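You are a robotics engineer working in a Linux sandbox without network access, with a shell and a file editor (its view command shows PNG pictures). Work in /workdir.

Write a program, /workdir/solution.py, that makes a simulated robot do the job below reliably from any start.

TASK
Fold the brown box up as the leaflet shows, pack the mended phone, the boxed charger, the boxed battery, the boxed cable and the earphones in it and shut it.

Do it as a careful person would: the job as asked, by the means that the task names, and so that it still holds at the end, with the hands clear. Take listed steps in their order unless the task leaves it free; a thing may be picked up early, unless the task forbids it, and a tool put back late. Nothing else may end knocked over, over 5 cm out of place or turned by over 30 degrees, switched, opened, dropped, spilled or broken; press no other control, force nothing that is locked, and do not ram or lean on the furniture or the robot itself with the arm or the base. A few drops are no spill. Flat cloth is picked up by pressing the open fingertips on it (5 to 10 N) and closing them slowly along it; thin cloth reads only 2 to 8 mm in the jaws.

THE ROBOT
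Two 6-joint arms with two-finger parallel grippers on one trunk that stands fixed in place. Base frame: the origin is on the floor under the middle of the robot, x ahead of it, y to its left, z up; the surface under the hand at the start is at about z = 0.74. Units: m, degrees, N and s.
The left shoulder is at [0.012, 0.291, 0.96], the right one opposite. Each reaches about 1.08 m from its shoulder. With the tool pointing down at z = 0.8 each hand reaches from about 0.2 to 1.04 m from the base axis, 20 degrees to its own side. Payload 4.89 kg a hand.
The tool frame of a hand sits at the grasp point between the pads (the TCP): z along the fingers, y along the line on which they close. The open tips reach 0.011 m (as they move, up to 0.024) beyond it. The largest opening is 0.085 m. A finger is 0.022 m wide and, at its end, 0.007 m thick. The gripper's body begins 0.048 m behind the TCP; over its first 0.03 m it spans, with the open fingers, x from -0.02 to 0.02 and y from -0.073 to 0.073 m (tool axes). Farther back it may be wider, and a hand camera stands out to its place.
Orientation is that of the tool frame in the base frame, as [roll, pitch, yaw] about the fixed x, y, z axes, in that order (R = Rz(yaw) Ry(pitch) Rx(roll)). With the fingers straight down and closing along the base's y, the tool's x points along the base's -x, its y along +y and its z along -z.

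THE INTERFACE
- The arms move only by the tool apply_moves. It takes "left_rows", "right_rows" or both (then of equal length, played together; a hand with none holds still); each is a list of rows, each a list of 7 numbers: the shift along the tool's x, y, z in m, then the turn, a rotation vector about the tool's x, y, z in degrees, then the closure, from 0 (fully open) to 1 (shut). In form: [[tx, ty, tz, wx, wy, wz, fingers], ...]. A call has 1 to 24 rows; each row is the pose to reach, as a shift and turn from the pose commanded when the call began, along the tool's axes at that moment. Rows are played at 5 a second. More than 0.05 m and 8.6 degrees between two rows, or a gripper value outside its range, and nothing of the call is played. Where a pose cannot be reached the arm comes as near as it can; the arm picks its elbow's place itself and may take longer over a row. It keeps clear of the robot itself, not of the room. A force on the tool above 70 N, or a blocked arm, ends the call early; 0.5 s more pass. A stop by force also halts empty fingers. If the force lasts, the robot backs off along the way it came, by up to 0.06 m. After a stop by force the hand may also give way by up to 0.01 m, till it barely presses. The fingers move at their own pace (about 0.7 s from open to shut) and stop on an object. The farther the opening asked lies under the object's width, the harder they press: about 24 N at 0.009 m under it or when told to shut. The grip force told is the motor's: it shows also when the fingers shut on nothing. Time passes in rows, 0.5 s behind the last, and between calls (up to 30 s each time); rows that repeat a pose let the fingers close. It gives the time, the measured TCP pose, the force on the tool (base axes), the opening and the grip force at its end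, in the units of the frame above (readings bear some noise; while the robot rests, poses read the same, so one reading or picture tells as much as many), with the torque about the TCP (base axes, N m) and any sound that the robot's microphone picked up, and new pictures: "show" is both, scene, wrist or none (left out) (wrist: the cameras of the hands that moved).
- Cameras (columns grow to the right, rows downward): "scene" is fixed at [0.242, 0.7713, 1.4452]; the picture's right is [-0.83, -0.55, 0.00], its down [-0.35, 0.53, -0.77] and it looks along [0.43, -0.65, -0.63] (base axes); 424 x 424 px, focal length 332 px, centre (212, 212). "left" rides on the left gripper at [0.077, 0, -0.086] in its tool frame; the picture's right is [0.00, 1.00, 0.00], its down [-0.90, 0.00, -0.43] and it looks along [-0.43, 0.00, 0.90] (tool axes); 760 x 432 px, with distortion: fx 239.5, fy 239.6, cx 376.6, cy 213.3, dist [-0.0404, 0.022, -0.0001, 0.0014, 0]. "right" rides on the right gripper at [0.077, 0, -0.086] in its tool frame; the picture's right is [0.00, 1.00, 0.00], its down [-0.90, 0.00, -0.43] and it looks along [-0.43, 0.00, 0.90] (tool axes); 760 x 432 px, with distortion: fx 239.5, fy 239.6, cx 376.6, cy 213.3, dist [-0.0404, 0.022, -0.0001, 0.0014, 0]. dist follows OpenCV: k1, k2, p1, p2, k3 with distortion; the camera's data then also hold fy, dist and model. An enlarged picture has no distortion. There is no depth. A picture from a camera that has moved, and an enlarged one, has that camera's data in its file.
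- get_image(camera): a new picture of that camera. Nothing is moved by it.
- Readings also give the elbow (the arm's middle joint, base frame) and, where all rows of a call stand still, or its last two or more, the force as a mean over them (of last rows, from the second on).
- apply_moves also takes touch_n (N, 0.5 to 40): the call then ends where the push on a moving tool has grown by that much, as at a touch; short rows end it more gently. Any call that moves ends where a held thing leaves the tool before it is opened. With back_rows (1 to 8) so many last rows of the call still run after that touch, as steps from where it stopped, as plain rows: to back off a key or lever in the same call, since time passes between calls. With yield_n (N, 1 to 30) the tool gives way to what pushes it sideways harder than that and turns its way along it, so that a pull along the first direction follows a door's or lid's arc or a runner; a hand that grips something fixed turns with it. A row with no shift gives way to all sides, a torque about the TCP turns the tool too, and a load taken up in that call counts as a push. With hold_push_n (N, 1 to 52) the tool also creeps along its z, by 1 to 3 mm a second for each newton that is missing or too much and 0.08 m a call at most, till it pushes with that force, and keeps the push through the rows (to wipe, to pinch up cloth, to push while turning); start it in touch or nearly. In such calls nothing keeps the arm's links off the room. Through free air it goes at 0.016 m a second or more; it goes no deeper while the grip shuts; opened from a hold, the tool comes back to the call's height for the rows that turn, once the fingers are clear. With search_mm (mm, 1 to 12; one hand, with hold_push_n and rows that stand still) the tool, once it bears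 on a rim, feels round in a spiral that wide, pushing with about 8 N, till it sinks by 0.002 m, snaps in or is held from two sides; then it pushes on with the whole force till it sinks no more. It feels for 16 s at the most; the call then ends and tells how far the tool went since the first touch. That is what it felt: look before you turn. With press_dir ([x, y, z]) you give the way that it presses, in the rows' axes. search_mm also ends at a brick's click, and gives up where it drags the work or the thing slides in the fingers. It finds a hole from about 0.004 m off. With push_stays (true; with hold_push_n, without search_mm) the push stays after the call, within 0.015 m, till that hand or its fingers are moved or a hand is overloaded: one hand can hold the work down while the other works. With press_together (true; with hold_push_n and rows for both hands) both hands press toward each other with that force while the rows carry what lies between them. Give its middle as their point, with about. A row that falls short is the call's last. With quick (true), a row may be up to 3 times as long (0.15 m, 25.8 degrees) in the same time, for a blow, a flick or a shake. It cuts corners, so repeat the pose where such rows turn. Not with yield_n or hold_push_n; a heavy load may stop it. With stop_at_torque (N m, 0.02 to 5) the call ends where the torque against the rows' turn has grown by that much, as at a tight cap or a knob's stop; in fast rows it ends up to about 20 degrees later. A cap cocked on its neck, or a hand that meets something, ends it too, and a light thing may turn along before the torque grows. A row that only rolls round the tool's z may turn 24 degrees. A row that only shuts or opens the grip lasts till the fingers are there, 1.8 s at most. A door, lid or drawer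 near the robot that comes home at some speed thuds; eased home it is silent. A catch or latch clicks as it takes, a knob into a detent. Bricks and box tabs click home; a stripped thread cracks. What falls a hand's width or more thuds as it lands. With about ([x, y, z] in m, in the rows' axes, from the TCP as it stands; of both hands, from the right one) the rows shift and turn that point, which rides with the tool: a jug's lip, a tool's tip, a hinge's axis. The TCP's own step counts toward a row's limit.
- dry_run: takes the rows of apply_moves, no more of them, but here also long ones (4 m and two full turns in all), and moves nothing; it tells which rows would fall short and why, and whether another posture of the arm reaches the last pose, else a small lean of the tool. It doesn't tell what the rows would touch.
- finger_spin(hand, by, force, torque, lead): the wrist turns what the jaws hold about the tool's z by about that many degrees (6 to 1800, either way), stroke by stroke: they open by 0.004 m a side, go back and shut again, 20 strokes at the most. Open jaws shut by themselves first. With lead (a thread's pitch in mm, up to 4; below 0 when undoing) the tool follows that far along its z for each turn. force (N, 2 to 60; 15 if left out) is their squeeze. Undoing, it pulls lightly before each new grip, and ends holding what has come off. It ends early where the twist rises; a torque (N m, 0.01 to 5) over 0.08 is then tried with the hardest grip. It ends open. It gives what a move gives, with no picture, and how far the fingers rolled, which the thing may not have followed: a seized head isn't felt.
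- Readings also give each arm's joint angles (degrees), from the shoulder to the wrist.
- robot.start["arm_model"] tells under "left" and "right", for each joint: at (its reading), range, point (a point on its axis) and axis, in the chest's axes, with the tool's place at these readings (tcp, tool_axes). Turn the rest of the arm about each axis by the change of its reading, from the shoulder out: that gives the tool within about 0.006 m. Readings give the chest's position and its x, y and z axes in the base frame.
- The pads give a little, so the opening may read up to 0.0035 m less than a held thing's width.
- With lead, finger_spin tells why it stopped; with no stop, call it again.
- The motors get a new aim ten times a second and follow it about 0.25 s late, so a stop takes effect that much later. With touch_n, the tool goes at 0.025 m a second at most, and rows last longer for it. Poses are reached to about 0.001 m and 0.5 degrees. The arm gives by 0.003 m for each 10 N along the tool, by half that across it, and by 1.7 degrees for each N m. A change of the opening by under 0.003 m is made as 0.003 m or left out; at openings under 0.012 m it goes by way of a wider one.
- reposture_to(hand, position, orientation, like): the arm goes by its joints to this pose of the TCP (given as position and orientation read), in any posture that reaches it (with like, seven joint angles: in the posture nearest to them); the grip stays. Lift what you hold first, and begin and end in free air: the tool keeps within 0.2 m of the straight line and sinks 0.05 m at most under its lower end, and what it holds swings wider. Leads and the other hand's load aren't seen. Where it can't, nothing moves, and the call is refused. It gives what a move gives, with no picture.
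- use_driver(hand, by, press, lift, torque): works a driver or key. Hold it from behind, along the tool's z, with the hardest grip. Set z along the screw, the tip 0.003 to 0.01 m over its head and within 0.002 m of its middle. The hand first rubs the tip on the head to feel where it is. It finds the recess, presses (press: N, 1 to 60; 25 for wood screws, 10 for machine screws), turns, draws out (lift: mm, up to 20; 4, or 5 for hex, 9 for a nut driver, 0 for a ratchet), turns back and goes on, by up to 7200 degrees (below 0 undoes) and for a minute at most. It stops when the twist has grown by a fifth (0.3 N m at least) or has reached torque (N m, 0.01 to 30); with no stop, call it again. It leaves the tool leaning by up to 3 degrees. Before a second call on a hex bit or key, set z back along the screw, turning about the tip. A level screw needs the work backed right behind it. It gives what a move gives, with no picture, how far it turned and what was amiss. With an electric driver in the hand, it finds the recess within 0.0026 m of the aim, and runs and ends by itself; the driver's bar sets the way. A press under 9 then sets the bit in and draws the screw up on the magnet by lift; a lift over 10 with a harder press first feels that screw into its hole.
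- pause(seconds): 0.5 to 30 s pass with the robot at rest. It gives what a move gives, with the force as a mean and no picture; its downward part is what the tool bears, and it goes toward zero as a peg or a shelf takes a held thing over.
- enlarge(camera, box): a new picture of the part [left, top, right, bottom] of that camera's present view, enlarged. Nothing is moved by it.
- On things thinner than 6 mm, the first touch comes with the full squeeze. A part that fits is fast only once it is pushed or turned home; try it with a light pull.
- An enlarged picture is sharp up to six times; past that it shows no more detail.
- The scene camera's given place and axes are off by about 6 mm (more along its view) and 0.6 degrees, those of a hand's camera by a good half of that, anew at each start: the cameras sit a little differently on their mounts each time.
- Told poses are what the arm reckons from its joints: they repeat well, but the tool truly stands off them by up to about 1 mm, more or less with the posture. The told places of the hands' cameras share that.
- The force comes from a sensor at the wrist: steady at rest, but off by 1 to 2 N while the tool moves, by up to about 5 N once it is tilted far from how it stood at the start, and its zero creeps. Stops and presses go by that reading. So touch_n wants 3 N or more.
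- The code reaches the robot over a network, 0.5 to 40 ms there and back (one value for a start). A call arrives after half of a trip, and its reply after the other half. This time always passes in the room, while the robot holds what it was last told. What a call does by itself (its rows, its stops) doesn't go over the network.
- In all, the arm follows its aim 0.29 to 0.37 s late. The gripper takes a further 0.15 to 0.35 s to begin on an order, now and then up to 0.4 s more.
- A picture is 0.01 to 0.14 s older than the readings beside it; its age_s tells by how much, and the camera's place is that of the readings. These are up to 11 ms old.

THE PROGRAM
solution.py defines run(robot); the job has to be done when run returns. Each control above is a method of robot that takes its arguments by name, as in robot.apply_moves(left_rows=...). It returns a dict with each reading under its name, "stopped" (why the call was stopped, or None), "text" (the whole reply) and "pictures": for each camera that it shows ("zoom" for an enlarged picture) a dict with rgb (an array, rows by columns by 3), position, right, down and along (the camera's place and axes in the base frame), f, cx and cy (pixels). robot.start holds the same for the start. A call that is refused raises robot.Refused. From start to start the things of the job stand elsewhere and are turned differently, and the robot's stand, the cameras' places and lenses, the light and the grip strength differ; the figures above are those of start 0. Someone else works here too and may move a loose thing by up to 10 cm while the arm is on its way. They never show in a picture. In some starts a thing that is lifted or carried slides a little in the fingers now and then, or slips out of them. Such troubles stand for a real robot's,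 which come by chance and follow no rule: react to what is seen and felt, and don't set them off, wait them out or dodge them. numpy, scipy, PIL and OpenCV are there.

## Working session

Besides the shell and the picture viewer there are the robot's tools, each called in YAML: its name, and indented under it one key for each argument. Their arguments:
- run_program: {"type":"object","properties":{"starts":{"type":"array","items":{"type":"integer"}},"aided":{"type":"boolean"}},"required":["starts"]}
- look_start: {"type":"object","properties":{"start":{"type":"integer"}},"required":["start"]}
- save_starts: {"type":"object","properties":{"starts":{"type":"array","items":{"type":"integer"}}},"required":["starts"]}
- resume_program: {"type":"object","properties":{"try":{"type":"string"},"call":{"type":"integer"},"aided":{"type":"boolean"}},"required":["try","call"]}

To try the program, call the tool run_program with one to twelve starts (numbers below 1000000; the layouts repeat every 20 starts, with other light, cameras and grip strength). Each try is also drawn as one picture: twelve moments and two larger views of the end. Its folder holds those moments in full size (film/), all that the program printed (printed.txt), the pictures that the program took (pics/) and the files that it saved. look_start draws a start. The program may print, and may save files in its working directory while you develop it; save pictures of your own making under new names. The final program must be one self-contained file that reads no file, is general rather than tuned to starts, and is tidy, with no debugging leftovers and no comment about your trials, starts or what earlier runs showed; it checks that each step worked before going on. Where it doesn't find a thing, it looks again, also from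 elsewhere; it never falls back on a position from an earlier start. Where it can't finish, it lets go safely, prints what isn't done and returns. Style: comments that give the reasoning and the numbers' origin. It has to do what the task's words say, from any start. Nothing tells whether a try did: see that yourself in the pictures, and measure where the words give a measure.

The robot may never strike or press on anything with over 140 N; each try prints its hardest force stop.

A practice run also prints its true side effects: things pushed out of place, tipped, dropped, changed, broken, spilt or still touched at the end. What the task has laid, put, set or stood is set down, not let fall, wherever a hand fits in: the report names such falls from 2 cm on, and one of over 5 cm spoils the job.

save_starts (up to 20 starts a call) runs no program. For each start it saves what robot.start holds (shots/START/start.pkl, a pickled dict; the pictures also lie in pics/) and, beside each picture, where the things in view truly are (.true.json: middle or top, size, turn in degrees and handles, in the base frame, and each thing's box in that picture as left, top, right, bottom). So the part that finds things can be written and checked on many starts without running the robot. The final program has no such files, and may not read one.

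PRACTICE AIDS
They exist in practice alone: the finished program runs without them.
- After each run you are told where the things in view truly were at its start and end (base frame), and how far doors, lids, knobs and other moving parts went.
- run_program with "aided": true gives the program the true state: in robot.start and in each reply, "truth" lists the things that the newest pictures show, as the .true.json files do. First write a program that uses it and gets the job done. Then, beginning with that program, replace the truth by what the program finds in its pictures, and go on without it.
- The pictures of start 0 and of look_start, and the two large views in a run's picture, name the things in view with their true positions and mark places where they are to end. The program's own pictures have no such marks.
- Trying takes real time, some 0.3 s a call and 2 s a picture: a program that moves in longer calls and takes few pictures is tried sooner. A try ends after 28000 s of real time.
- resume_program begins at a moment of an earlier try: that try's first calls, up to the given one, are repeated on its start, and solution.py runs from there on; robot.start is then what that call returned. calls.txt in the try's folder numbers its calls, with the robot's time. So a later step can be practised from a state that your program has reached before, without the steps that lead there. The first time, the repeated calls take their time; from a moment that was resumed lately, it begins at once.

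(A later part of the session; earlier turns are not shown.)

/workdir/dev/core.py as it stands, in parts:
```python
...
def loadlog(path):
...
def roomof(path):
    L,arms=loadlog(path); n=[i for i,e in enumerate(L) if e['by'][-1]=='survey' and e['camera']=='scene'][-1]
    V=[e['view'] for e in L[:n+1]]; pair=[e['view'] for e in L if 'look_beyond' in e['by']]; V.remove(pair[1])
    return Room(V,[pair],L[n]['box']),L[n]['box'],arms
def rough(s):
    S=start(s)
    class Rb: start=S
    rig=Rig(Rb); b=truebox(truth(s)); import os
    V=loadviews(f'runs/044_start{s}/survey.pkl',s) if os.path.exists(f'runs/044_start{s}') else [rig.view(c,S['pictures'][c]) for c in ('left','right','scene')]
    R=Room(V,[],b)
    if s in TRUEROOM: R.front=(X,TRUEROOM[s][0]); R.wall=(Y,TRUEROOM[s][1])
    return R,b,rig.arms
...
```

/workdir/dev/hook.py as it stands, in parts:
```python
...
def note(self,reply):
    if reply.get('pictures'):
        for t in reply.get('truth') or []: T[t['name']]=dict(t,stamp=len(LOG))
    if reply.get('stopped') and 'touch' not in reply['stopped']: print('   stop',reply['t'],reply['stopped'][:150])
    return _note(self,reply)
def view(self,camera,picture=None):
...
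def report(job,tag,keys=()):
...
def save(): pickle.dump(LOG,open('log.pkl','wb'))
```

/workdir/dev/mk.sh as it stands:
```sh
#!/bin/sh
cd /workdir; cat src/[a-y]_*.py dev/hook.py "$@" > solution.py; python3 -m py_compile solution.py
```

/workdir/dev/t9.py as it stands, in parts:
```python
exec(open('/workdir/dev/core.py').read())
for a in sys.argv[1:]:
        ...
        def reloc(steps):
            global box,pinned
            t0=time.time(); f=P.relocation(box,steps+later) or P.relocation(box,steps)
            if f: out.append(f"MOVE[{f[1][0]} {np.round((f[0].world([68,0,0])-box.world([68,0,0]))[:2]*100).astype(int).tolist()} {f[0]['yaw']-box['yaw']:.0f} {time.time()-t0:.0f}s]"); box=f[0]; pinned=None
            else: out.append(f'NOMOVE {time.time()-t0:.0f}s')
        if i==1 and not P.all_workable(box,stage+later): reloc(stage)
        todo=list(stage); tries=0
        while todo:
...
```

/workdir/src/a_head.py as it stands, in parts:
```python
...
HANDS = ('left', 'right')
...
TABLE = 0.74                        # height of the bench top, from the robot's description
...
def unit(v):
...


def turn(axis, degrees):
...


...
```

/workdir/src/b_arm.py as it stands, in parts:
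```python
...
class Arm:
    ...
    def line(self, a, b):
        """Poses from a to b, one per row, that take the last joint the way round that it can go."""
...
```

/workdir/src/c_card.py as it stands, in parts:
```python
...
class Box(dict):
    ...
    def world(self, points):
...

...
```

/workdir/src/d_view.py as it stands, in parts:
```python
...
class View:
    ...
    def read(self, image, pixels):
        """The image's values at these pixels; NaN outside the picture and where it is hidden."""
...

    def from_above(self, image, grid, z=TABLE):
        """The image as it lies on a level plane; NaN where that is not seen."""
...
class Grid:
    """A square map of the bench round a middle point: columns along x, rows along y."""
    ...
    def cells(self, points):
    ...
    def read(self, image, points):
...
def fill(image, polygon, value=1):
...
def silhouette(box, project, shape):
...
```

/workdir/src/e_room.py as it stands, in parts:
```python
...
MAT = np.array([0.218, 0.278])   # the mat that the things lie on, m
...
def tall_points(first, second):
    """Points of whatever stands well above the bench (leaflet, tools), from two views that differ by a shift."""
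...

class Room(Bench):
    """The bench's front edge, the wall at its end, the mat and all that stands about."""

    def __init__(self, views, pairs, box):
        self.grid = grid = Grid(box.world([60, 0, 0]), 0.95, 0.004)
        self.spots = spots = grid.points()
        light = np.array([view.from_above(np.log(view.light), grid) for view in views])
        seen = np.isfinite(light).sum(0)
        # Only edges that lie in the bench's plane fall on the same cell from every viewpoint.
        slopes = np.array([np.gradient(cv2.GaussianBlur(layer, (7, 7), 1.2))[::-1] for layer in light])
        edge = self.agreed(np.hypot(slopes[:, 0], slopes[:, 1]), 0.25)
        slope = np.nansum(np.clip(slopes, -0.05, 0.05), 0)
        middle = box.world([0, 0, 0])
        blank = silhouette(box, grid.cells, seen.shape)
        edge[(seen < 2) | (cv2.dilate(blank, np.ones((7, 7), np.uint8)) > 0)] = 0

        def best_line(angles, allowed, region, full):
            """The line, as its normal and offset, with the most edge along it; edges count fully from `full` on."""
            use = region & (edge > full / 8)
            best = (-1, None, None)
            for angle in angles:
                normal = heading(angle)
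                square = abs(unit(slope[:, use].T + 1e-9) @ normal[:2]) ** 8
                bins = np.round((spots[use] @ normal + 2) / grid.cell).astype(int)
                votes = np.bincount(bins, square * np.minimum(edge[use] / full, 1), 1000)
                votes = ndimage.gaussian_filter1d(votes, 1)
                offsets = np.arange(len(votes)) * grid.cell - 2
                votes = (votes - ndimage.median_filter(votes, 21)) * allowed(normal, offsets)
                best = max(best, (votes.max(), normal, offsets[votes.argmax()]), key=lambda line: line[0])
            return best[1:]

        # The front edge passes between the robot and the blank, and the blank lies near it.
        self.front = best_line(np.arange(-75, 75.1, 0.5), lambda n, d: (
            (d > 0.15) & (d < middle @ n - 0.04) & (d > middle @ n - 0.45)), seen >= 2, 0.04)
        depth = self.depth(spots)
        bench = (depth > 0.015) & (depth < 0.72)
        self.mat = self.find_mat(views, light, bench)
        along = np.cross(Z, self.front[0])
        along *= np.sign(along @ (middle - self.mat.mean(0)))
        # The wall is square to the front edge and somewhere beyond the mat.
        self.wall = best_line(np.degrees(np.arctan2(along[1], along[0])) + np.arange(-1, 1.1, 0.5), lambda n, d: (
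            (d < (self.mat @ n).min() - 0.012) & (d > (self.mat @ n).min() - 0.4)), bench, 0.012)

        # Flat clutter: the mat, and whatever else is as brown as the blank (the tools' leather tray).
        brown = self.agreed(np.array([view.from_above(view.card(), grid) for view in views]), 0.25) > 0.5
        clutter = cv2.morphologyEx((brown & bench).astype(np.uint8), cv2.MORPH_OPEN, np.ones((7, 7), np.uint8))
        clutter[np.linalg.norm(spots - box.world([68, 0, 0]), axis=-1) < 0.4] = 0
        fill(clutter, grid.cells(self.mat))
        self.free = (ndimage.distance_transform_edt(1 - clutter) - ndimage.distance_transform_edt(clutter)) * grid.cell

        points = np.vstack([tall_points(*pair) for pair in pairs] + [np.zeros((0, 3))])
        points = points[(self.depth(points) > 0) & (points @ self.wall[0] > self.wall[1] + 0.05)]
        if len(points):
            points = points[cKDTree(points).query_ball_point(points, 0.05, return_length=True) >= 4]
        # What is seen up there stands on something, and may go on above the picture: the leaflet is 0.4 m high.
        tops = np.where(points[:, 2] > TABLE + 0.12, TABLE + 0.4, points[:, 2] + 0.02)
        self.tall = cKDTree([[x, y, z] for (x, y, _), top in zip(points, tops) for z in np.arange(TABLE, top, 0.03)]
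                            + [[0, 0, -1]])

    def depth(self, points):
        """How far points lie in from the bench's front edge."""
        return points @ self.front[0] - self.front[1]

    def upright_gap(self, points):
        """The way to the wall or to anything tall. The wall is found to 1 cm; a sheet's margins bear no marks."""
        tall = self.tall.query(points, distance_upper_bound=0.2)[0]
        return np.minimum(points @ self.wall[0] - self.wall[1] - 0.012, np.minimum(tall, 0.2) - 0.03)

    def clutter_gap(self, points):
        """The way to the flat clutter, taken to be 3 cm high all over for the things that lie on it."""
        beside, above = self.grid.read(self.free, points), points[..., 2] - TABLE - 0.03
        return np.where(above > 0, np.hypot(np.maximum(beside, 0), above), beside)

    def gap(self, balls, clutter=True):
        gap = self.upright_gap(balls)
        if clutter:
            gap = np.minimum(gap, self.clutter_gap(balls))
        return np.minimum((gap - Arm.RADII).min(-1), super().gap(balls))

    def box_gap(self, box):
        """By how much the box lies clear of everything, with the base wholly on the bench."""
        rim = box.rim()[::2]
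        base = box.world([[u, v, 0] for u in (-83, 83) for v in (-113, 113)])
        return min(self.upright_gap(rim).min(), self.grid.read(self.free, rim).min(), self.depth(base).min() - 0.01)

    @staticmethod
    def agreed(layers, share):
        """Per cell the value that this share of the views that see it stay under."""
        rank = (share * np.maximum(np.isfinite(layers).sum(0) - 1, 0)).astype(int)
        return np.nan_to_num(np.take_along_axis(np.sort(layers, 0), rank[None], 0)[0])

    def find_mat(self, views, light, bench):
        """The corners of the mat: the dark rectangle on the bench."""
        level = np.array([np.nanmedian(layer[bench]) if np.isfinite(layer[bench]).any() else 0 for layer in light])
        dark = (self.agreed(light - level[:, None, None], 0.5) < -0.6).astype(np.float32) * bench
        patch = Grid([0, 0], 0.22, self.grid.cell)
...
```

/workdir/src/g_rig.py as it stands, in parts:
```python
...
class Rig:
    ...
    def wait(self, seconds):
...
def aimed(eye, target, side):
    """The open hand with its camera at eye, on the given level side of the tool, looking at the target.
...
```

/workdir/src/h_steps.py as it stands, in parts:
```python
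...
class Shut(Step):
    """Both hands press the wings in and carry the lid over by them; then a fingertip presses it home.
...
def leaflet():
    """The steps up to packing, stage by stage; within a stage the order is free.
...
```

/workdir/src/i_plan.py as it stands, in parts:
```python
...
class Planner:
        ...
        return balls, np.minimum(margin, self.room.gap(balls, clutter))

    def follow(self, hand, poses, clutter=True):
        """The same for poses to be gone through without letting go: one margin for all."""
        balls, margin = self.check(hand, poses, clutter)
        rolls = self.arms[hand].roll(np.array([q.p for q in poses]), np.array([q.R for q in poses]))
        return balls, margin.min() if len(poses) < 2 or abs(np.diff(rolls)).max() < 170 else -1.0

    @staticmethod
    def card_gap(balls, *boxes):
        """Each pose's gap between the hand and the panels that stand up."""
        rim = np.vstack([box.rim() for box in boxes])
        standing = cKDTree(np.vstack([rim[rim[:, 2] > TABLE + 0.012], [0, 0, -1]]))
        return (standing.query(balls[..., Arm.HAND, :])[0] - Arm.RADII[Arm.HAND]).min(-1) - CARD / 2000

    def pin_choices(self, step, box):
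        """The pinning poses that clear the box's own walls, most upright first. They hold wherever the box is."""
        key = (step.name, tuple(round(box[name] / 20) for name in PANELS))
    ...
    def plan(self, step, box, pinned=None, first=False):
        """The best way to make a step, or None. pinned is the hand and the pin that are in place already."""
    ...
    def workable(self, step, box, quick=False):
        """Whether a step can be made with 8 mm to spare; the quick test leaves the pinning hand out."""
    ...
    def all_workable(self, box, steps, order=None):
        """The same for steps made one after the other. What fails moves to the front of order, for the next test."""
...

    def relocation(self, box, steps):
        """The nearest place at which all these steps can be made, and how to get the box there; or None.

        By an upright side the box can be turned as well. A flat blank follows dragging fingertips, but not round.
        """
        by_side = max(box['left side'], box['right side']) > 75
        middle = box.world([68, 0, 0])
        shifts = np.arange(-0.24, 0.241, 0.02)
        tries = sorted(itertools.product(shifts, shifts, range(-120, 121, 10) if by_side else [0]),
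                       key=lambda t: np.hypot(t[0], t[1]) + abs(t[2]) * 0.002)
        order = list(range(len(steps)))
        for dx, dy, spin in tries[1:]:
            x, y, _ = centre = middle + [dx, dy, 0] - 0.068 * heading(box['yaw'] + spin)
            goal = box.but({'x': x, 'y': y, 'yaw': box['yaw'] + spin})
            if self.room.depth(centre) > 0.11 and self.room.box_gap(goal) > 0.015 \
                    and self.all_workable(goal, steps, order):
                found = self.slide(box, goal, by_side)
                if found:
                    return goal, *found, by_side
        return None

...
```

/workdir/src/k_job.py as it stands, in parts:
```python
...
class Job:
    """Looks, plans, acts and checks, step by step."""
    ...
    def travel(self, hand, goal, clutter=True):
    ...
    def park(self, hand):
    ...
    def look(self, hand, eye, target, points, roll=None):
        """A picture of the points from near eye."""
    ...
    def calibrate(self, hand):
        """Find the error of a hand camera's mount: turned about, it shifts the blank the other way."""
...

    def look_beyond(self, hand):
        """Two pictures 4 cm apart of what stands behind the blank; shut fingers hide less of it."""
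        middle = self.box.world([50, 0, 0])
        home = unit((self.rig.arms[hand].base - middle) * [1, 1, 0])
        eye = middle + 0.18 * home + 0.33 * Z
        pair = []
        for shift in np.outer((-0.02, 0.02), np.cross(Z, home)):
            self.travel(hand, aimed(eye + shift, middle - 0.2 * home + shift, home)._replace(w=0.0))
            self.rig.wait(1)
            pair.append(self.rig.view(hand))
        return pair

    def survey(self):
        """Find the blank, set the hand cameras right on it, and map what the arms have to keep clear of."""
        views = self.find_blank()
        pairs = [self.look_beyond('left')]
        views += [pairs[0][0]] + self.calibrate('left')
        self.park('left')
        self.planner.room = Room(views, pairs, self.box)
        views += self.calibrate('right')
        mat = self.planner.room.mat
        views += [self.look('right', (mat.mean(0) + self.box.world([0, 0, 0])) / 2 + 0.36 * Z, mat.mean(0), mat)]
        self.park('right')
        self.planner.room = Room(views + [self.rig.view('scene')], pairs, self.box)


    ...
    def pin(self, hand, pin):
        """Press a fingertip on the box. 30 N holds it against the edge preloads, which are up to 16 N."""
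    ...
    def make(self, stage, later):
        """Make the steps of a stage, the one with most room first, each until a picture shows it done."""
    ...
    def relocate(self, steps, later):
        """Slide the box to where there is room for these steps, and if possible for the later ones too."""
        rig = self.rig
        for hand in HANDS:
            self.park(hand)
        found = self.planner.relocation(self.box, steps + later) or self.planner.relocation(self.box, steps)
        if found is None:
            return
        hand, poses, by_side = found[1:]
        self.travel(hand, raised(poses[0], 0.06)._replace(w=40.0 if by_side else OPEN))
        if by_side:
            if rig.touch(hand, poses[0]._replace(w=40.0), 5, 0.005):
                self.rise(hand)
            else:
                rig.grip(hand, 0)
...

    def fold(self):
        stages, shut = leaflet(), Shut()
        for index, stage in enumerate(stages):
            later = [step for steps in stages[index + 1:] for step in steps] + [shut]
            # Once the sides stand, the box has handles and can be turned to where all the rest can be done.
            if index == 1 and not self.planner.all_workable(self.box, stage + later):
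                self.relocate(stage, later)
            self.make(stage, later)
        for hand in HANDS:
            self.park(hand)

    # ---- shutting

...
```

View /workdir/pics/t.png

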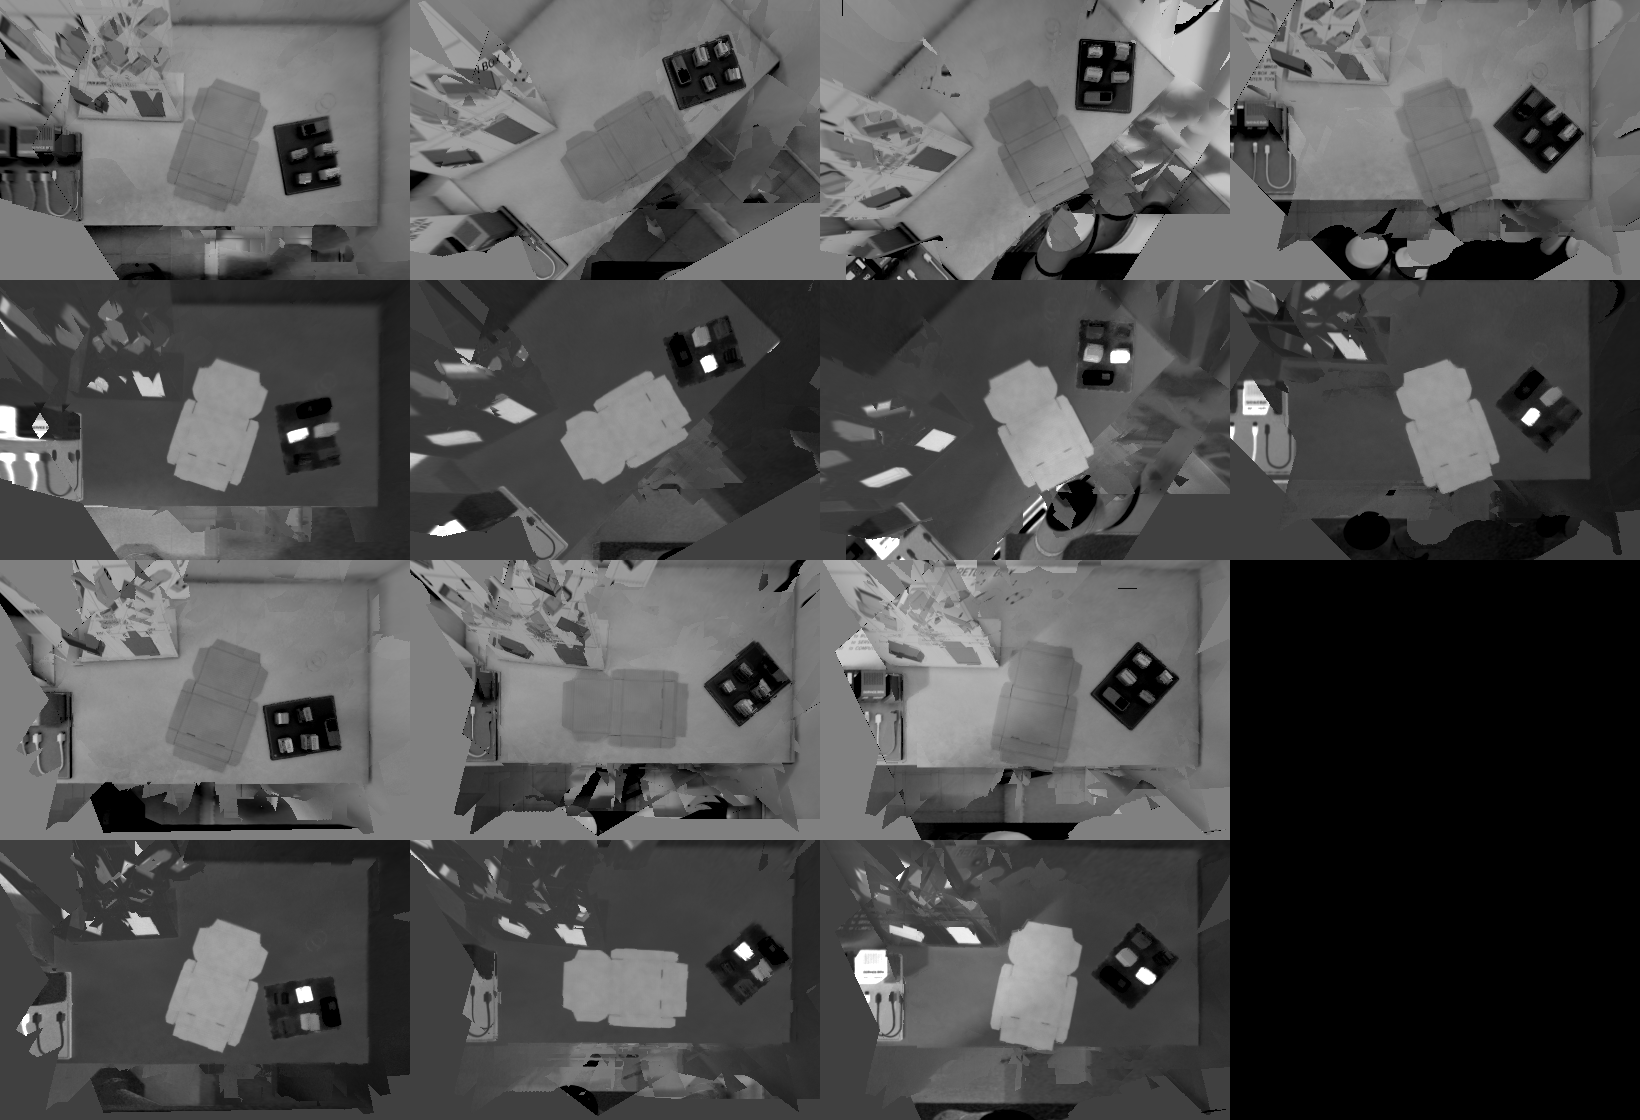

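```bash
cd /workdir; python3 - <<'E'
p='/workdir/src/e_room.py'; s=open(p).read()
a=s.index('class Room(Bench)'); b=s.index('    def depth(self')
s=s[:a]+'''class Room(Bench):
    """The bench's front edge, the wall at its end, the mat and all that stands about."""

    def __init__(self, views, pairs, box):
        self.grid = grid = Grid(box.world([60, 0, 0]), 0.95, 0.004)
        self.spots = grid.points()
        light = np.array([view.from_above(np.log(view.light), grid) for view in views])
        self.front = self.find_front(light, box)
        depth = self.depth(self.spots)
        bench = (depth > 0.015) & (depth < 0.72)
        far = np.linalg.norm(self.spots - box.world([68, 0, 0]), axis=-1)

        def common(layers, percentile):
            """What most views see in each cell, each taken against its own reading of the bare bench."""
            near = [layer[bench & (far < 0.6) & np.isfinite(layer)] for layer in layers]
            return self.agreed(np.array([layer - np.percentile(values, percentile)
                                         for layer, values in zip(layers, near) if len(values)]), 0.5)

        light = common(light, 50)
        brown = common([view.from_above(view.brown, grid) for view in views], 30)
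        self.mat = self.find_mat((light < -0.6) & bench)
        self.wall = self.find_wall(light, brown, bench, box)

        # Flat clutter: the mat, and beyond the blank whatever is brown (the tools' leather tray).
        clutter = cv2.morphologyEx(((brown > 0.25) & bench & (far > 0.4)).astype(np.uint8),
                                   cv2.MORPH_OPEN, np.ones((5, 5), np.uint8))
        fill(clutter, grid.cells(self.mat))
        self.free = (ndimage.distance_transform_edt(1 - clutter) - ndimage.distance_transform_edt(clutter)) * grid.cell

        points = np.vstack([tall_points(*pair) for pair in pairs])
        points = points[(self.depth(points) > 0) & (points @ self.wall[0] > self.wall[1] + 0.05)]
        if len(points):
            points = points[cKDTree(points).query_ball_point(points, 0.05, return_length=True) >= 4]
        # What is seen up there stands on something, and may go on above the picture: the leaflet is 0.35 m high.
        tops = np.where(points[:, 2] > TABLE + 0.12, TABLE + 0.36, points[:, 2] + 0.02)
        self.tall = cKDTree([[x, y, z] for (x, y, _), top in zip(points, tops) for z in np.arange(TABLE, top, 0.03)]
                            + [[0, 0, -1]])

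    @staticmethod
    def agreed(layers, share):
        """Per cell the value that this share of the views that see it stay under."""
        rank = (share * np.maximum(np.isfinite(layers).sum(0) - 1, 0)).astype(int)
        return np.nan_to_num(np.take_along_axis(np.sort(layers, 0), rank[None], 0)[0])

    def find_front(self, light, box):
        """The normal and offset of the line with the most edge along it that passes between robot and blank."""
        # Only edges that lie in the bench's plane fall on the same cell from every viewpoint.
        slopes = np.array([np.gradient(cv2.GaussianBlur(layer, (7, 7), 1.2))[::-1] for layer in light])
        edge = np.minimum(self.agreed(np.hypot(slopes[:, 0], slopes[:, 1]), 0.25) / 0.04, 1)
        blank = cv2.dilate(silhouette(box, self.grid.cells, edge.shape), np.ones((7, 7), np.uint8))
        use = (edge > 0.125) & (np.isfinite(light).sum(0) >= 2) & (blank == 0)
        across = unit(np.nansum(np.clip(slopes, -0.05, 0.05), 0)[:, use].T + 1e-9)
        offsets = np.arange(1000) * self.grid.cell - 2
        lines = []
        for normal in map(heading, np.arange(-75, 75.1, 0.5)):
            bins = np.round((self.spots[use] @ normal + 2) / self.grid.cell).astype(int)
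            votes = ndimage.gaussian_filter1d(np.bincount(bins, (across @ normal[:2]) ** 8 * edge[use], 1000), 1)
            behind = box.world([0, 0, 0]) @ normal - offsets
            votes = (votes - ndimage.median_filter(votes, 21)) * ((offsets > 0.15) & (behind > 0.04) & (behind < 0.45))
            lines.append((votes.max(), normal, offsets[votes.argmax()]))
        return max(lines, key=lambda line: line[0])[1:]

    def find_wall(self, light, brown, bench, box):
        """The wall stands square to the front edge beyond the mat. Its foot is a dark line, and it is bluer."""
        normal = np.cross(Z, self.front[0])
        normal *= np.sign(normal @ (box.world([0, 0, 0]) - self.mat.mean(0)))
        first = (self.mat @ normal).min() + 0.016
        bins = np.round((first - self.spots @ normal) / self.grid.cell).astype(int) * bench
        light, brown = (np.array([np.median(layer[bins == k]) if (bins == k).any() else 0 for k in range(1, 100)])
                        for layer in (light, brown))
        k = np.arange(6, 93)
        score = np.minimum(light[k - 6], light[k + 6]) - light[k] + 2 * (brown[k - 2] - brown[k + 2])
        return normal, first - (k[score.argmax()] + 1) * self.grid.cell

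    def find_mat(self, dark):
        """The corners of the mat: the dark rectangle on the bench."""
        patch = Grid([0, 0], 0.22, self.grid.cell)
        found = []
        for angle in range(0, 180, 2):
            corners = np.array([[-1, -1, 0], [1, -1, 0], [1, 1, 0], [-1, 1, 0]]) * [*MAT / 2, 0] @ turn(Z, angle).T
            shape = np.zeros((patch.size, patch.size), np.float32)
            fill(shape, patch.cells(corners * 1.2), -1)
            fill(shape, patch.cells(corners))
            _, score, _, cell = cv2.minMaxLoc(cv2.matchTemplate(dark.astype(np.float32), shape, cv2.TM_CCORR))
            found.append((score, corners + self.spots[cell[1] + patch.size // 2, cell[0] + patch.size // 2]))
        return max(found, key=lambda entry: entry[0])[1]

'''+s[b:]
a=s.rindex('    @staticmethod\n    def agreed'); s=s[:a].rstrip()+'\n\n\n'
s=s.replace("self.wall[1] - 0.012","self.wall[1] - 0.008")
open(p,'w').write(s)

p='/workdir/src/k_job.py'; s=open(p).read()
a=s.index('    def look_beyond'); b=s.index('    def survey')
s=s[:a]+'''    def look_beyond(self, hand, bearing):
        """Two pictures 4 cm apart of what stands behind or beside the blank; shut fingers hide less of it."""
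        middle = self.box.world([50, 0, 0])
        home = unit((self.rig.arms[hand].base - middle) * [1, 1, 0])
        eye, back = middle + 0.18 * home + 0.33 * Z, turn(Z, bearing) @ home
        pair = []
        for shift in np.outer((-0.02, 0.02), np.cross(Z, back)):
            self.travel(hand, aimed(eye + shift, eye + shift - 0.38 * back - 0.33 * Z, back)._replace(w=0.0))
            self.rig.wait(1)
            pair.append(self.rig.view(hand))
        return pair

'''+s[b:]
s=s.replace('''        pairs = [self.look_beyond('left')]
        views += [pairs[0][0]] + self.calibrate('left')''','''        pairs = [self.look_beyond('left', bearing) for bearing in (0, 45)]
        views += [pair[0] for pair in pairs] + self.calibrate('left')''')
a=s.index('    def fold(self)'); b=s.index('    # ---- shutting')
s=s[:a]+'''    def fold(self):
        stages, shut = leaflet(), Shut()
        for index, stage in enumerate(stages):
            self.make(stage, [step for steps in stages[index + 1:] for step in steps] + [shut])
        # Where both hands can shut the box, either can also pack it; and it is best moved while it is empty.
        if not self.planner.workable(shut, self.box):
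            self.relocate([shut], [])
        for hand in HANDS:
            self.park(hand)

'''+s[b:]
s=s.replace('''        found = self.planner.relocation(self.box, steps + later) or self.planner.relocation(self.box, steps)
''','''        found = self.planner.relocation(self.box, steps + later, 0.12) or self.planner.relocation(self.box, steps, 0.5)
''')
open(p,'w').write(s)
p='/workdir/src/i_plan.py'; s=open(p).read()
s=s.replace("def relocation(self, box, steps):","def relocation(self, box, steps, reach):")
s=s.replace('''        tries = sorted(itertools.product(shifts, shifts, range(-120, 121, 10) if by_side else [0]),
                       key=lambda t: np.hypot(t[0], t[1]) + abs(t[2]) * 0.002)
        order = list(range(len(steps)))
        for dx, dy, spin in tries[1:]:
''','''        tries = sorted((np.hypot(dx, dy) + abs(spin) * 0.002, dx, dy, spin)
                       for dx in shifts for dy in shifts for spin in (range(-120, 121, 10) if by_side else [0]))
        order = list(range(len(steps)))
        for _, dx, dy, spin in itertools.takewhile(lambda entry: entry[0] <= reach, tries[1:]):
''')
open(p,'w').write(s)
p='/workdir/dev/t9.py'; s=open(p).read()
s=s.replace("P.relocation(box,steps+later) or P.relocation(box,steps)","P.relocation(box,steps+later,0.12) or P.relocation(box,steps,0.5)").replace("        if i==1 and not P.all_workable(box,stage+later): reloc(stage)\n","")
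open(p,'w').write(s)
p='/workdir/dev/core.py'; s=open(p).read()
s=s.replace("V.remove(pair[1])\n    return Room(V,[pair],","V=[v for v in V if v not in pair[1::2]]\n    return Room(V,list(zip(pair[::2],pair[1::2])),").replace("R=Room(V,[],b)","R=Room(V,[(V[0],V[0])],b)")
open(p,'w').write(s)
E
python3 - <<'E'
exec(open('/workdir/dev/core.py').read())
print(roomof('runs/046_start0')[0].wall)
TRUEROOM={}
for s in range(20):
    t=time.time(); R,b,_=rough(s); print(s,R.front[0][:2].round(2),round(R.front[1],3),round(R.wall[1],3),R.mat.mean(0)[:2].round(2),round(time.time()-t,1),end=' | ')
E
timeout 400 python3 dev/t9.py runs/046_start0 1 7 14 15 16 17 18
```

```text
(array([0., 1., 0.]), np.float64(-0.5913632320326272))
0 [1. 0.] 0.392 -0.583 [ 0.67 -0.3 ] 1.2 | 1 [0.7  0.71] 0.532 -0.845 [0.92 0.09] 2.0 | 2 [1. 0.] 0.432 -0.597 [ 0.71 -0.37] 1.0 | 3 [1. 0.] 0.332 -0.592 [ 0.61 -0.39] 1.7 | 4 [1. 0.] 0.336 -0.685 [ 0.56 -0.42] 1.7 | 5 [1. 0.] 0.44 -0.595 [ 0.64 -0.38] 1.2 | 6 [1.   0.02] 0.28 -0.701 [ 0.56 -0.49] 1.2 | 7 [0.71 0.71] 0.532 -0.74 [0.91 0.14] 2.2 | 8 [0.99 0.1 ] 0.248 -0.766 [ 0.58 -0.49] 1.1 | 9 [1. 0.] 0.336 -0.686 [ 0.61 -0.48] 1.2 | 10 [1. 0.] 0.384 -0.633 [ 0.71 -0.44] 1.7 | 11 [ 1.   -0.01] 0.432 -0.632 [ 0.68 -0.42] 1.1 | 12 [ 1.   -0.01] 0.432 -0.58 [ 0.61 -0.36] 1.2 | 13 [1. 0.] 0.412 -0.584 [ 0.77 -0.39] 1.1 | 14 [1.   0.02] 0.328 -0.649 [ 0.59 -0.44] 1.1 | 15 [1. 0.] 0.384 -0.63 [ 0.7  -0.38] 1.7 | 16 [1. 0.] 0.484 -0.596 [ 0.78 -0.32] 1.1 | 17 [1. 0.] 0.388 -0.583 [ 0.68 -0.34] 1.2 | 18 [1. 0.] 0.488 -0.6 [ 0.69 -0.36] 1.3 | 19 [ 1.   -0.09] 0.464 -0.497 [ 0.55 -0.33] 1.4 | runs/046_start0 ls:l30/25 rs:r27/25 re:r36= le:l15/25 fw:l32= rw:r17/25 MOVE[l [-8, 0] 10 2s] lw:l28/25 f:r24/25 bw:r28/25 l:b19 5s
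1 rs:l30/25 MOVE[l [0, 2] 0 6s] ls:l25/25 re:l32= MOVE[l [-2, -2] 10 9s] le:r11/25 fw:l12/25 rw:l30/25 f:l32= lw:l15/38 bw:r28/25 MOVE[l [0, 0] 10 0s] l:b26 17s
7 ls:l30/25 rs:l23/38 le:l30/25 MOVE[l [0, 0] 20 5s] re:l9/50 MOVE[l [6, 4] -10 4s] fw:l9/25 MOVE[l [-4, -4] 60 80s] rw:l9/38 lw:l19= f:l19= bw:l12/25 MOVE[l [-2, 0] 40 3s] l:b22 94s
14 ls:l30/25 rs:r25/25 re:r36= le:l30/25 MOVE[l [6, 0] 0 1s] fw:r28/25 lw:l30/25 f:l34= rw:r29/25 bw:l28/25 l:b30 4s
15 ls:l30/25 rs:r27/25 re:r36= le:l30/25 MOVE[l [4, 0] 0 1s] fw:r28/25 lw:l30/25 rw:r29/25 f:r28= bw:r30/25 l:b30 3s
16 ls:l30/25 rs:r27/25 re:r36= le:l30/25 fw:r28/25 lw:l28/25 rw:r16/25 MOVE[l [-6, -4] -10 4s] f:r8/25 bw:l24/25 l:b30 6s
17 ls:l30/25 rs:r27/25 re:r35= le:l30/25 MOVE[l [4, 0] 0 1s] fw:r28/25 lw:l30/25 f:r24/25 rw:r30= bw:l28/25 l:b30 3s
18 ls:l30/25 rs:r27/25 re:r36= le:l30/25 MOVE[l [6, 0] 0 3s] fw:r28/25 lw:l28/25 MOVE[l [-6, 0] 10 3s] rw:r27/25 f:l20/25 bw:l28/25 l:b16 8s
```

```bash
cd /workdir; cat >> dev/hook.py <<'E'
_inspect,_attempt,_reloc,_survey=Job.inspect,Job.attempt,Job.relocate,Job.survey
def inspect(self,hand,step,acted=False):
    _inspect(self,hand,step,acted)
    if acted or VERBOSE: report(self,f"  {'after' if acted else 'before'} {hand[0]}",step.result if acted else ())
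def attempt(self,step,plan):
    print(f"{self.rig.readings['t']:.0f} {step.name} by {plan.hand} score {plan.score*1000:.0f} pin {plan.pin[0]} {np.degrees(np.arccos(-plan.pin[1][2,2])):.0f}"); _attempt(self,step,plan)
def relocate(self,steps,later):
    b=self.box; t=_t.process_time(); _reloc(self,steps,later); report(self,f"relocated {np.round(1000*(self.box.world([68,0,0])-b.world([68,0,0])))[:2]} {self.box['yaw']-b['yaw']:.0f} cpu {_t.process_time()-t:.0f}")
def survey(self):
    _survey(self); R=self.planner.room; report(self,f"survey front {R.front[0][:2].round(2)} {R.front[1]:.3f} wall {R.wall[1]:.3f} tall {R.tall.n}")
    pickle.dump((self.rig.mounts,R.front,R.wall,R.mat,R.tall.data.astype('f4'),np.packbits(R.free<0),R.grid.corner),open('room.pkl','wb'))
Job.inspect,Job.attempt,Job.relocate,Job.survey=inspect,attempt,relocate,survey
VERBOSE=0
E
cat > dev/r2.py <<'E'
def run(robot):
    job=Job(robot)
    try:
        job.survey()
        m=job.planner.room.mat.mean(0)
        for h,roll,H in (('right',0,0.25),('left',90,0.25)):
            try: job.look(h,m+Z*H,m,job.planner.room.mat,roll); job.park(h)
            except Failed as e: print(e)
        job.fold(); job.shut()
    except Failed as e: print('FAILED',e)
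    finally: save()
E
dev/mk.sh dev/r2.py
```

```text
(no output)
```

run_program:
  starts: [0]
  aided: true

```text
start 0: the program ran to its end; ended at 599 s after 228 calls; force stops 0; side effects: none; picture: runs/047_start0/film.png
truly, at the start (base frame, m): brown box middle [0.643, 0.075, 0.741], turned -108.0 degrees; mended phone middle [0.765, -0.308, 0.754], turned 103.0 degrees; brown box inside top [0.645, 0.075, 0.743], turned -108.0 degrees; boxed charger middle [0.681, -0.349, 0.758], turned 96.0 degrees; boxed battery middle [0.662, -0.245, 0.754], turned 105.0 degrees; boxed cable middle [0.593, -0.365, 0.755], turned 102.0 degrees; earphones middle [0.574, -0.262, 0.755], turned 94.0 degrees; brown box front wall middle [0.544, 0.108, 0.741], turned to -0.0 degrees (shut 90.0, open 0.0); brown box wall top middle [0.52, 0.116, 0.741], turned to -0.0 degrees (shut 90.0, open 0.0); brown box inner wall middle [0.495, 0.124, 0.741], turned to -0.0 degrees (shut 90.0, open 0.0); brown box right front ear middle [0.5, -0.019, 0.741], turned to -0.0 degrees (shut 90.0, open 0.0); brown box left front ear middle [0.584, 0.236, 0.741], turned to -0.0 degrees (shut 90.0, open 0.0); brown box right side middle [0.601, -0.052, 0.741], turned to 0.0 degrees (shut 90.0, open 0.0); brown box left side middle [0.685, 0.203, 0.741], turned to 0.0 degrees (shut 90.0, open 0.0); brown box back wall middle [0.742, 0.043, 0.741], turned to -0.0 degrees (shut 90.0, open 0.0); brown box right back ear middle [0.7, -0.084, 0.741], turned to 0.0 degrees (shut 90.0, open 0.0)
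truly, at the end (base frame, m): brown box middle [0.659, 0.075, 0.742], turned -107.0 degrees; mended phone middle [0.765, -0.308, 0.754], turned 103.0 degrees; brown box inside top [0.661, 0.075, 0.743], turned -107.0 degrees; brown box left front ear middle [0.608, 0.177, 0.763], turned to 88.1 degrees (shut 90.0, open 0.0); brown box left side middle [0.692, 0.181, 0.764], turned to 92.0 degrees (shut 90.0, open 0.0); brown box front wall middle [0.559, 0.106, 0.742], turned to 0.3 degrees (shut 90.0, open 0.0); brown box wall top middle [0.535, 0.114, 0.742], turned to -0.2 degrees (shut 90.0, open 0.0); brown box right front ear middle [0.545, 0.018, 0.766], turned to 62.1 degrees (shut 90.0, open 0.0); brown box left back ear middle [0.761, 0.133, 0.763], turned to 84.2 degrees (shut 90.0, open 0.0); brown box inner wall middle [0.51, 0.121, 0.742], turned to -0.3 degrees (shut 90.0, open 0.0); brown box right side middle [0.626, -0.033, 0.764], turned to 84.7 degrees (shut 90.0, open 0.0); brown box back wall middle [0.759, 0.045, 0.742], turned to 0.0 degrees (shut 90.0, open 0.0); brown box right back ear middle [0.709, -0.032, 0.766], turned to 87.8 degrees (shut 90.0, open 0.0); brown box lid middle [0.853, 0.016, 0.742], turned to -0.0 degrees (shut 90.0, open 0.0); brown box left lid wing middle [0.893, 0.133, 0.742], turned to 0.0 degrees (shut 90.0, open 0.0); brown box right lid wing middle [0.819, -0.104, 0.742], turned to -0.0 degrees (shut 90.0, open 0.0)
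truly, parts that move: brown box front wall turns from 90 (shut) to 0 (open) degrees: -0 at the start, -0 to 0.4 on the way, 0.3 at the end; brown box wall top turns from 90 (shut) to 0 (open) degrees: -0 at the start, -0.3 to -0 on the way, -0.2 at the end; brown box inner wall turns from 90 (shut) to 0 (open) degrees: -0 at the start, -0.3 to -0 on the way, -0.3 at the end; brown box right front ear turns from 90 (shut) to 0 (open) degrees: -0 at the start, -75.1 to 62.2 on the way, 62.1 at the end; brown box left front ear turns from 90 (shut) to 0 (open) degrees: -0 at the start, -75 to 150.2 on the way, 88.1 at the end; brown box right side turns from 90 (shut) to 0 (open) degrees: 0 at the start, 0 to 159.6 on the way, 84.7 at the end; brown box left side turns from 90 (shut) to 0 (open) degrees: 0 at the start, 0 to 159.6 on the way, 92 at the end; brown box back wall turns from 90 (shut) to 0 (open) degrees: -0 at the start, -0 to 0.1 on the way, 0 at the end
 was asked; the commanded pose now lies on the row's line, as far along as th
   stop 356.5 stopped in row 8 (right hand): the force on the tool changed by as much as was asked; the commanded pose now lies on the row's line, as far along as t
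front wall: the front wall did not come up
381   after r err=[0.4, -0.3],-0.1 fw=2/0 wt=-2/-0 iw=-1/-0 ls=95/92 lfe=90/88 rs=85/85 rfe=66/62
381 front wall by right score 28 pin (35, 40) 25
   stop 398.4 stopped in row 6 (left hand): the force on the tool changed by as much as was asked; the commanded pose now lies on the row's line, as far along as th
   stop 411.0 stopped in row 8 (right hand): the force on the tool changed by as much as was asked; the commanded pose now lies on the row's line, as far along as t
front wall: the front wall did not come up
435   after r err=[0.4, -0.2],-0.1 fw=2/0 wt=-2/-0 iw=-1/-0 ls=94/92 lfe=90/88 rs=84/85 rfe=62/62
435 front wall by right score 28 pin (35, 40) 25
   stop 452.7 stopped in row 5 (left hand): the force on the tool changed by as much as was asked; the commanded pose now lies on the row's line, as far along as th
   stop 464.9 stopped in row 7 (right hand): the force on the tool changed by as much as was asked; the commanded pose now lies on the row's line, as far along as t
front wall: the front wall did not come up
489   after r err=[0.1, -0.1],-0.1 fw=2/0 wt=-3/-0 iw=-1/-0 ls=94/92 lfe=90/88 rs=84/85 rfe=66/62
489 front wall by right score 28 pin (35, 40) 25
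   stop 506.6 stopped in row 6 (left hand): the force on the tool changed by as much as was asked; the commanded pose now lies on the row's line, as far along as th
   stop 520.4 stopped in row 9 (right hand): the force on the tool changed by as much as was asked; the commanded pose now lies on the row's line, as far along as t
front wall: the front wall did not come up
545   after r err=[0.7, -0.3],-0.1 fw=3/0 wt=-3/-0 iw=-1/-0 ls=94/92 lfe=90/88 rs=84/85 rfe=62/62
545 front wall by right score 28 pin (35, 40) 25
   stop 562.0 stopped in row 6 (left hand): the force on the tool changed by as much as was asked; the commanded pose now lies on the row's line, as far along as th
   stop 574.8 stopped in row 7 (right hand): the force on the tool changed by as much as was asked; the commanded pose now lies on the row's line, as far along as t
front wall: the front wall did not come up
599   after r err=[0.1, 0.2],-0.1 fw=2/0 wt=-3/-0 iw=-1/-0 ls=95/92 lfe=90/88 rs=84/85 rfe=66/62
FAILED the front wall would not fold
```

```bash
cd /workdir; grep -v "changed by as much" runs/047_start0/printed.txt | head -30 | cut -c1-220; grep "changed by" runs/047_start0/printed.txt | head -22| cut -c1-50 | tr '\n' ';'; sed -n '/def fold2/,/^    def /p' dev/prim.py; sed -n '/def ear/,/^    def /p' dev/prim.py; sed -i "s/and 'touch' not in reply\['stopped'\]/and 'as was asked' not in reply['stopped']/" dev/hook.py
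```

```text
58 survey front [1. 0.] 0.388 wall -0.591 tall 2574 err=[0.2, 0.1],-0.4 
79 left side by left score 30 pin (-35, -70) 25
129   after l err=[1.2, -1.2],-0.1 ls=96/94 lfe=-43/-42 lbe=-43/-42
129 right side by right score 27 pin (35, 70) 25
186   after r err=[0.7, -0.6],-0.5 rs=95/94 rfe=-44/-0 rbe=-43/-42
186 right ears by right score 29 pin (-35, 70) 25
254   after r err=[-0.2, -1.1],-0.4 rs=96/92 rfe=85/62 rbe=85/88
254 left ears by left score 5 pin (-35, -70) 25
327   after l err=[1.3, -0.7],-0.0 ls=95/92 lfe=86/88 lbe=86/84 rfe=85/62
327 front wall by right score 28 pin (35, 40) 25
front wall: the front wall did not come up
381   after r err=[0.4, -0.3],-0.1 fw=2/0 wt=-2/-0 iw=-1/-0 ls=95/92 lfe=90/88 rs=85/85 rfe=66/62
381 front wall by right score 28 pin (35, 40) 25
front wall: the front wall did not come up
435   after r err=[0.4, -0.2],-0.1 fw=2/0 wt=-2/-0 iw=-1/-0 ls=94/92 lfe=90/88 rs=84/85 rfe=62/62
435 front wall by right score 28 pin (35, 40) 25
front wall: the front wall did not come up
489   after r err=[0.1, -0.1],-0.1 fw=2/0 wt=-3/-0 iw=-1/-0 ls=94/92 lfe=90/88 rs=84/85 rfe=66/62
489 front wall by right score 28 pin (35, 40) 25
front wall: the front wall did not come up
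545   after r err=[0.7, -0.3],-0.1 fw=3/0 wt=-3/-0 iw=-1/-0 ls=94/92 lfe=90/88 rs=84/85 rfe=62/62
545 front wall by right score 28 pin (35, 40) 25
front wall: the front wall did not come up
599   after r err=[0.1, 0.2],-0.1 fw=2/0 wt=-3/-0 iw=-1/-0 ls=95/92 lfe=90/88 rs=84/85 rfe=66/62
FAILED the front wall would not fold
   stop 87.3 stopped in row 6 (right hand): the fo;   stop 100.2 stopped in row 7 (left hand): the fo;   stop 111.7 stopped in row 8 (left hand): the fo;   stop 143.5 stopped in row 7 (left hand): the fo;   stop 156.6 stopped in row 8 (right hand): the f;   stop 168.3 stopped in row 9 (right hand): the f;   stop 201.0 stopped in row 5 (left hand): the fo;   stop 217.4 stopped in row 11 (right hand): the ;   stop 251.0 stopped in row 11 (right hand): the ;   stop 269.3 stopped in row 5 (right hand): the f;   stop 323.1 stopped in row 7 (left hand): the fo;   stop 343.8 stopped in row 6 (left hand): the fo;   stop 356.5 stopped in row 8 (right hand): the f;   stop 398.4 stopped in row 6 (left hand): the fo;   stop 411.0 stopped in row 8 (right hand): the f;   stop 452.7 stopped in row 5 (left hand): the fo;   stop 464.9 stopped in row 7 (right hand): the f;   stop 506.6 stopped in row 6 (left hand): the fo;   stop 520.4 stopped in row 9 (right hand): the f;   stop 562.0 stopped in row 6 (left hand): the fo;   stop 574.8 stopped in row 7 (right hand): the f;    def fold2(s,h,hinge,out,L,R0,n,peak,name,wait=7):
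        hinge=np.array(hinge,float); out=np.array(out,float)
        R,side=s.lift(h,hinge,out,L,R0,to=35,n=n)
        def pt(d,z): return s.pose(hinge+out*d+Z*z,R,85,side)
        s.move(**{h:[pt(L+9,L*0.55)]},v=0.01); s.sync(h); a0=13
        s.move(**{h:[pt(L+9,4.5)]})
        r=s.move(**{h:pt(L-8,4.5)},v=0.002,touch_n=3)
        tip=s.L(s.pos(h))+R@np.array([0,side*42.5,9.6]); d=(tip-hinge)@out
        hinge=hinge+out*(d-L*np.cos(np.radians(a0))-0.4)
        way=[]; top=L*0.62
        for a in np.radians(np.arange(a0,81,6)): way.append(pt(L*np.cos(a)+1.5*np.sin(a)-1.5,max(4.5,min(L*(np.sin(a)-np.sin(np.radians(a0)))+4.5-3*np.sin(a),top))))
        if peak>150: way+=[pt(-L*0.44,top),pt(-L*0.73,top*0.86),pt(-L*0.78,L*0.2)]; back=[pt(-L*0.67,L*0.67)]
        else: a=np.radians(peak); way+=[pt((top-1.5)/np.tan(a)+1.5/np.sin(a),top)]; back=[]
        s.move(**{h:way},v=0.008,hold=1); s.r.pause(seconds=wait); s.ang(f'{d:.1f} peak',[h],[name])
        s.move(**{h:back+[pt(28,L*0.7),pt(28,70)]},v=0.012); s.sync(h); s.ang('rest',[h],[name])
    def backup(b,lean):
    def ear(s,h,su,sv_,R,peak=148,start=-58,z=8,r=35):
        H=np.array([su*78.2,sv_*111.5,0])
        def pt(f,z):
            r=np.interp(f,[30,110],[44,28]); f=np.radians(f); d=np.array([su*np.cos(f),-sv_*np.sin(f),0]); n=np.array([su*np.sin(f),sv_*np.cos(f),0])
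            return s.pose(H+r*d+n*(1.5+11*abs(n@R[:,0])+7*abs(n@R[:,1]))+Z*z,R)
        s.move(**{h:[pt(start,70),pt(start,z)]})
        s.move(**{h:[pt(f,z) for f in np.linspace(start,peak,17)[1:]]},hold=2,touch_n=10); s.r.pause(seconds=5); s.ang('peak',[h],[('l' if sv_>0 else 'r')+('f' if su<0 else 'b')+'e'])
        s.move(**{h:[pt(f,z) for f in np.linspace(peak,60,6)[1:]]+[pt(60,70)]})
    def square(s,h,sv_,R):
```

```bash
cd /workdir; sed -n '/def lift/,/^    def /p' dev/prim.py; grep -n "fw" dev/prim.py dev/e1[0-4].py dev/e[6-9].py | cut -c1-260 | head -20; python3 - <<'E'
exec(open('/workdir/dev/core.py').read())
L,arms=loadlog('runs/047_start0')
for i,e in enumerate(L[15:],15): print(i,e['t'],e['camera'],e['truth']['brown box']['centre'],e['truth']['brown box']['yaw'])
ims=[cv2.resize(L[i]['view'].rgb[:330,100:660],None,fx=1.35,fy=1.35) for i in (20,22,24,26)]
Image.fromarray(np.vstack([np.hstack(ims[:2]),np.hstack(ims[2:])])).save('pics/t.png')
E
sed -n 95,125p runs/047_start0/calls.txt | tr '\n' ';'
```

```text
    def lift(s,h,hinge,out,L,R0,to=55,n=12):
        """hinge: box point on the crease (z=0), out: unit vector from crease to free edge"""
        hinge=np.array(hinge,float); out=np.array(out,float)
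        side=np.sign(R0[:,1]@out); R=rot(np.cross(Z,out),3)@R0
        e=hinge+out*(L+6)
        s.move(**{h:[s.pose(e+Z*70,R,85,side),s.pose(e+Z*10,R,85,side)]})
        s.move(**{h:(s.c[h][0]-Z*0.02,)},touch_n=3,v=0.002)
        f0=s.F(h)
        for k in range(3):
            s.move(**{h:(None,)},hold=11 if k==0 else 5,hold_push_n=n,press_dir=list(s.c[h][1].T@s.Q@-out),push_stays=True)
            if (s.F(h)-f0)@s.Q@out>0.75*n: break
        p0=s.c[h][0]; o=s.Q@out
        way=[(p0+(-o*(L*(1-np.cos(a))+1.5*np.sin(a))+Z*(L*np.sin(a)+1.5*(1-np.cos(a))))/1000,) for a in np.radians(np.linspace(0,to,19)[1:])]
        s.move(**{h:way}); 
        return R,side
    def side(s,h,sv_,stay=False):
15 63.4 right [0.643, 0.075, 0.741] -108.0
16 72.5 left [0.643, 0.075, 0.741] -108.0
17 94.7 left [0.643, 0.076, 0.741] -108.0
18 129.2 left [0.644, 0.074, 0.741] -109.0
19 151.3 right [0.644, 0.074, 0.741] -109.0
20 185.6 right [0.646, 0.077, 0.741] -109.0
21 207.2 right [0.645, 0.076, 0.741] -109.0
22 254.2 right [0.647, 0.076, 0.741] -109.0
23 276.7 left [0.647, 0.076, 0.741] -109.0
24 326.6 left [0.648, 0.077, 0.741] -109.0
25 351.6 right [0.648, 0.076, 0.741] -109.0
26 380.8 right [0.65, 0.076, 0.742] -109.0
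27 405.8 right [0.651, 0.076, 0.741] -109.0
28 435.3 right [0.652, 0.076, 0.742] -108.0
29 460.1 right [0.653, 0.076, 0.741] -108.0
30 489.2 right [0.654, 0.076, 0.742] -108.0
31 514.5 right [0.655, 0.076, 0.741] -108.0
32 544.7 right [0.656, 0.076, 0.742] -108.0
33 569.1 right [0.657, 0.076, 0.741] -108.0
34 599.1 right [0.659, 0.075, 0.742] -107.0
95 230.7 s apply_moves;96 237.6 s apply_moves;97 244.2 s pause;98 246.2 s apply_moves;99 248.2 s apply_moves;100 251.0 s apply_moves;101 252.3 s apply_moves;102 254.2 s apply_moves;103 254.2 s get_image;104 257.1 s apply_moves;105 260.0 s apply_moves;106 263.6 s apply_moves;107 267.8 s apply_moves;108 269.3 s apply_moves;109 272.6 s apply_moves;110 276.7 s apply_moves;111 276.7 s get_image;112 280.1 s apply_moves;113 281.2 s apply_moves;114 283.6 s apply_moves;115 290.6 s apply_moves;116 297.2 s pause;117 299.2 s apply_moves;118 301.2 s apply_moves;119 303.7 s apply_moves;120 310.7 s apply_moves;121 317.2 s pause;122 319.3 s apply_moves;123 321.1 s apply_moves;124 323.1 s apply_moves;125 324.3 s apply_moves;
```

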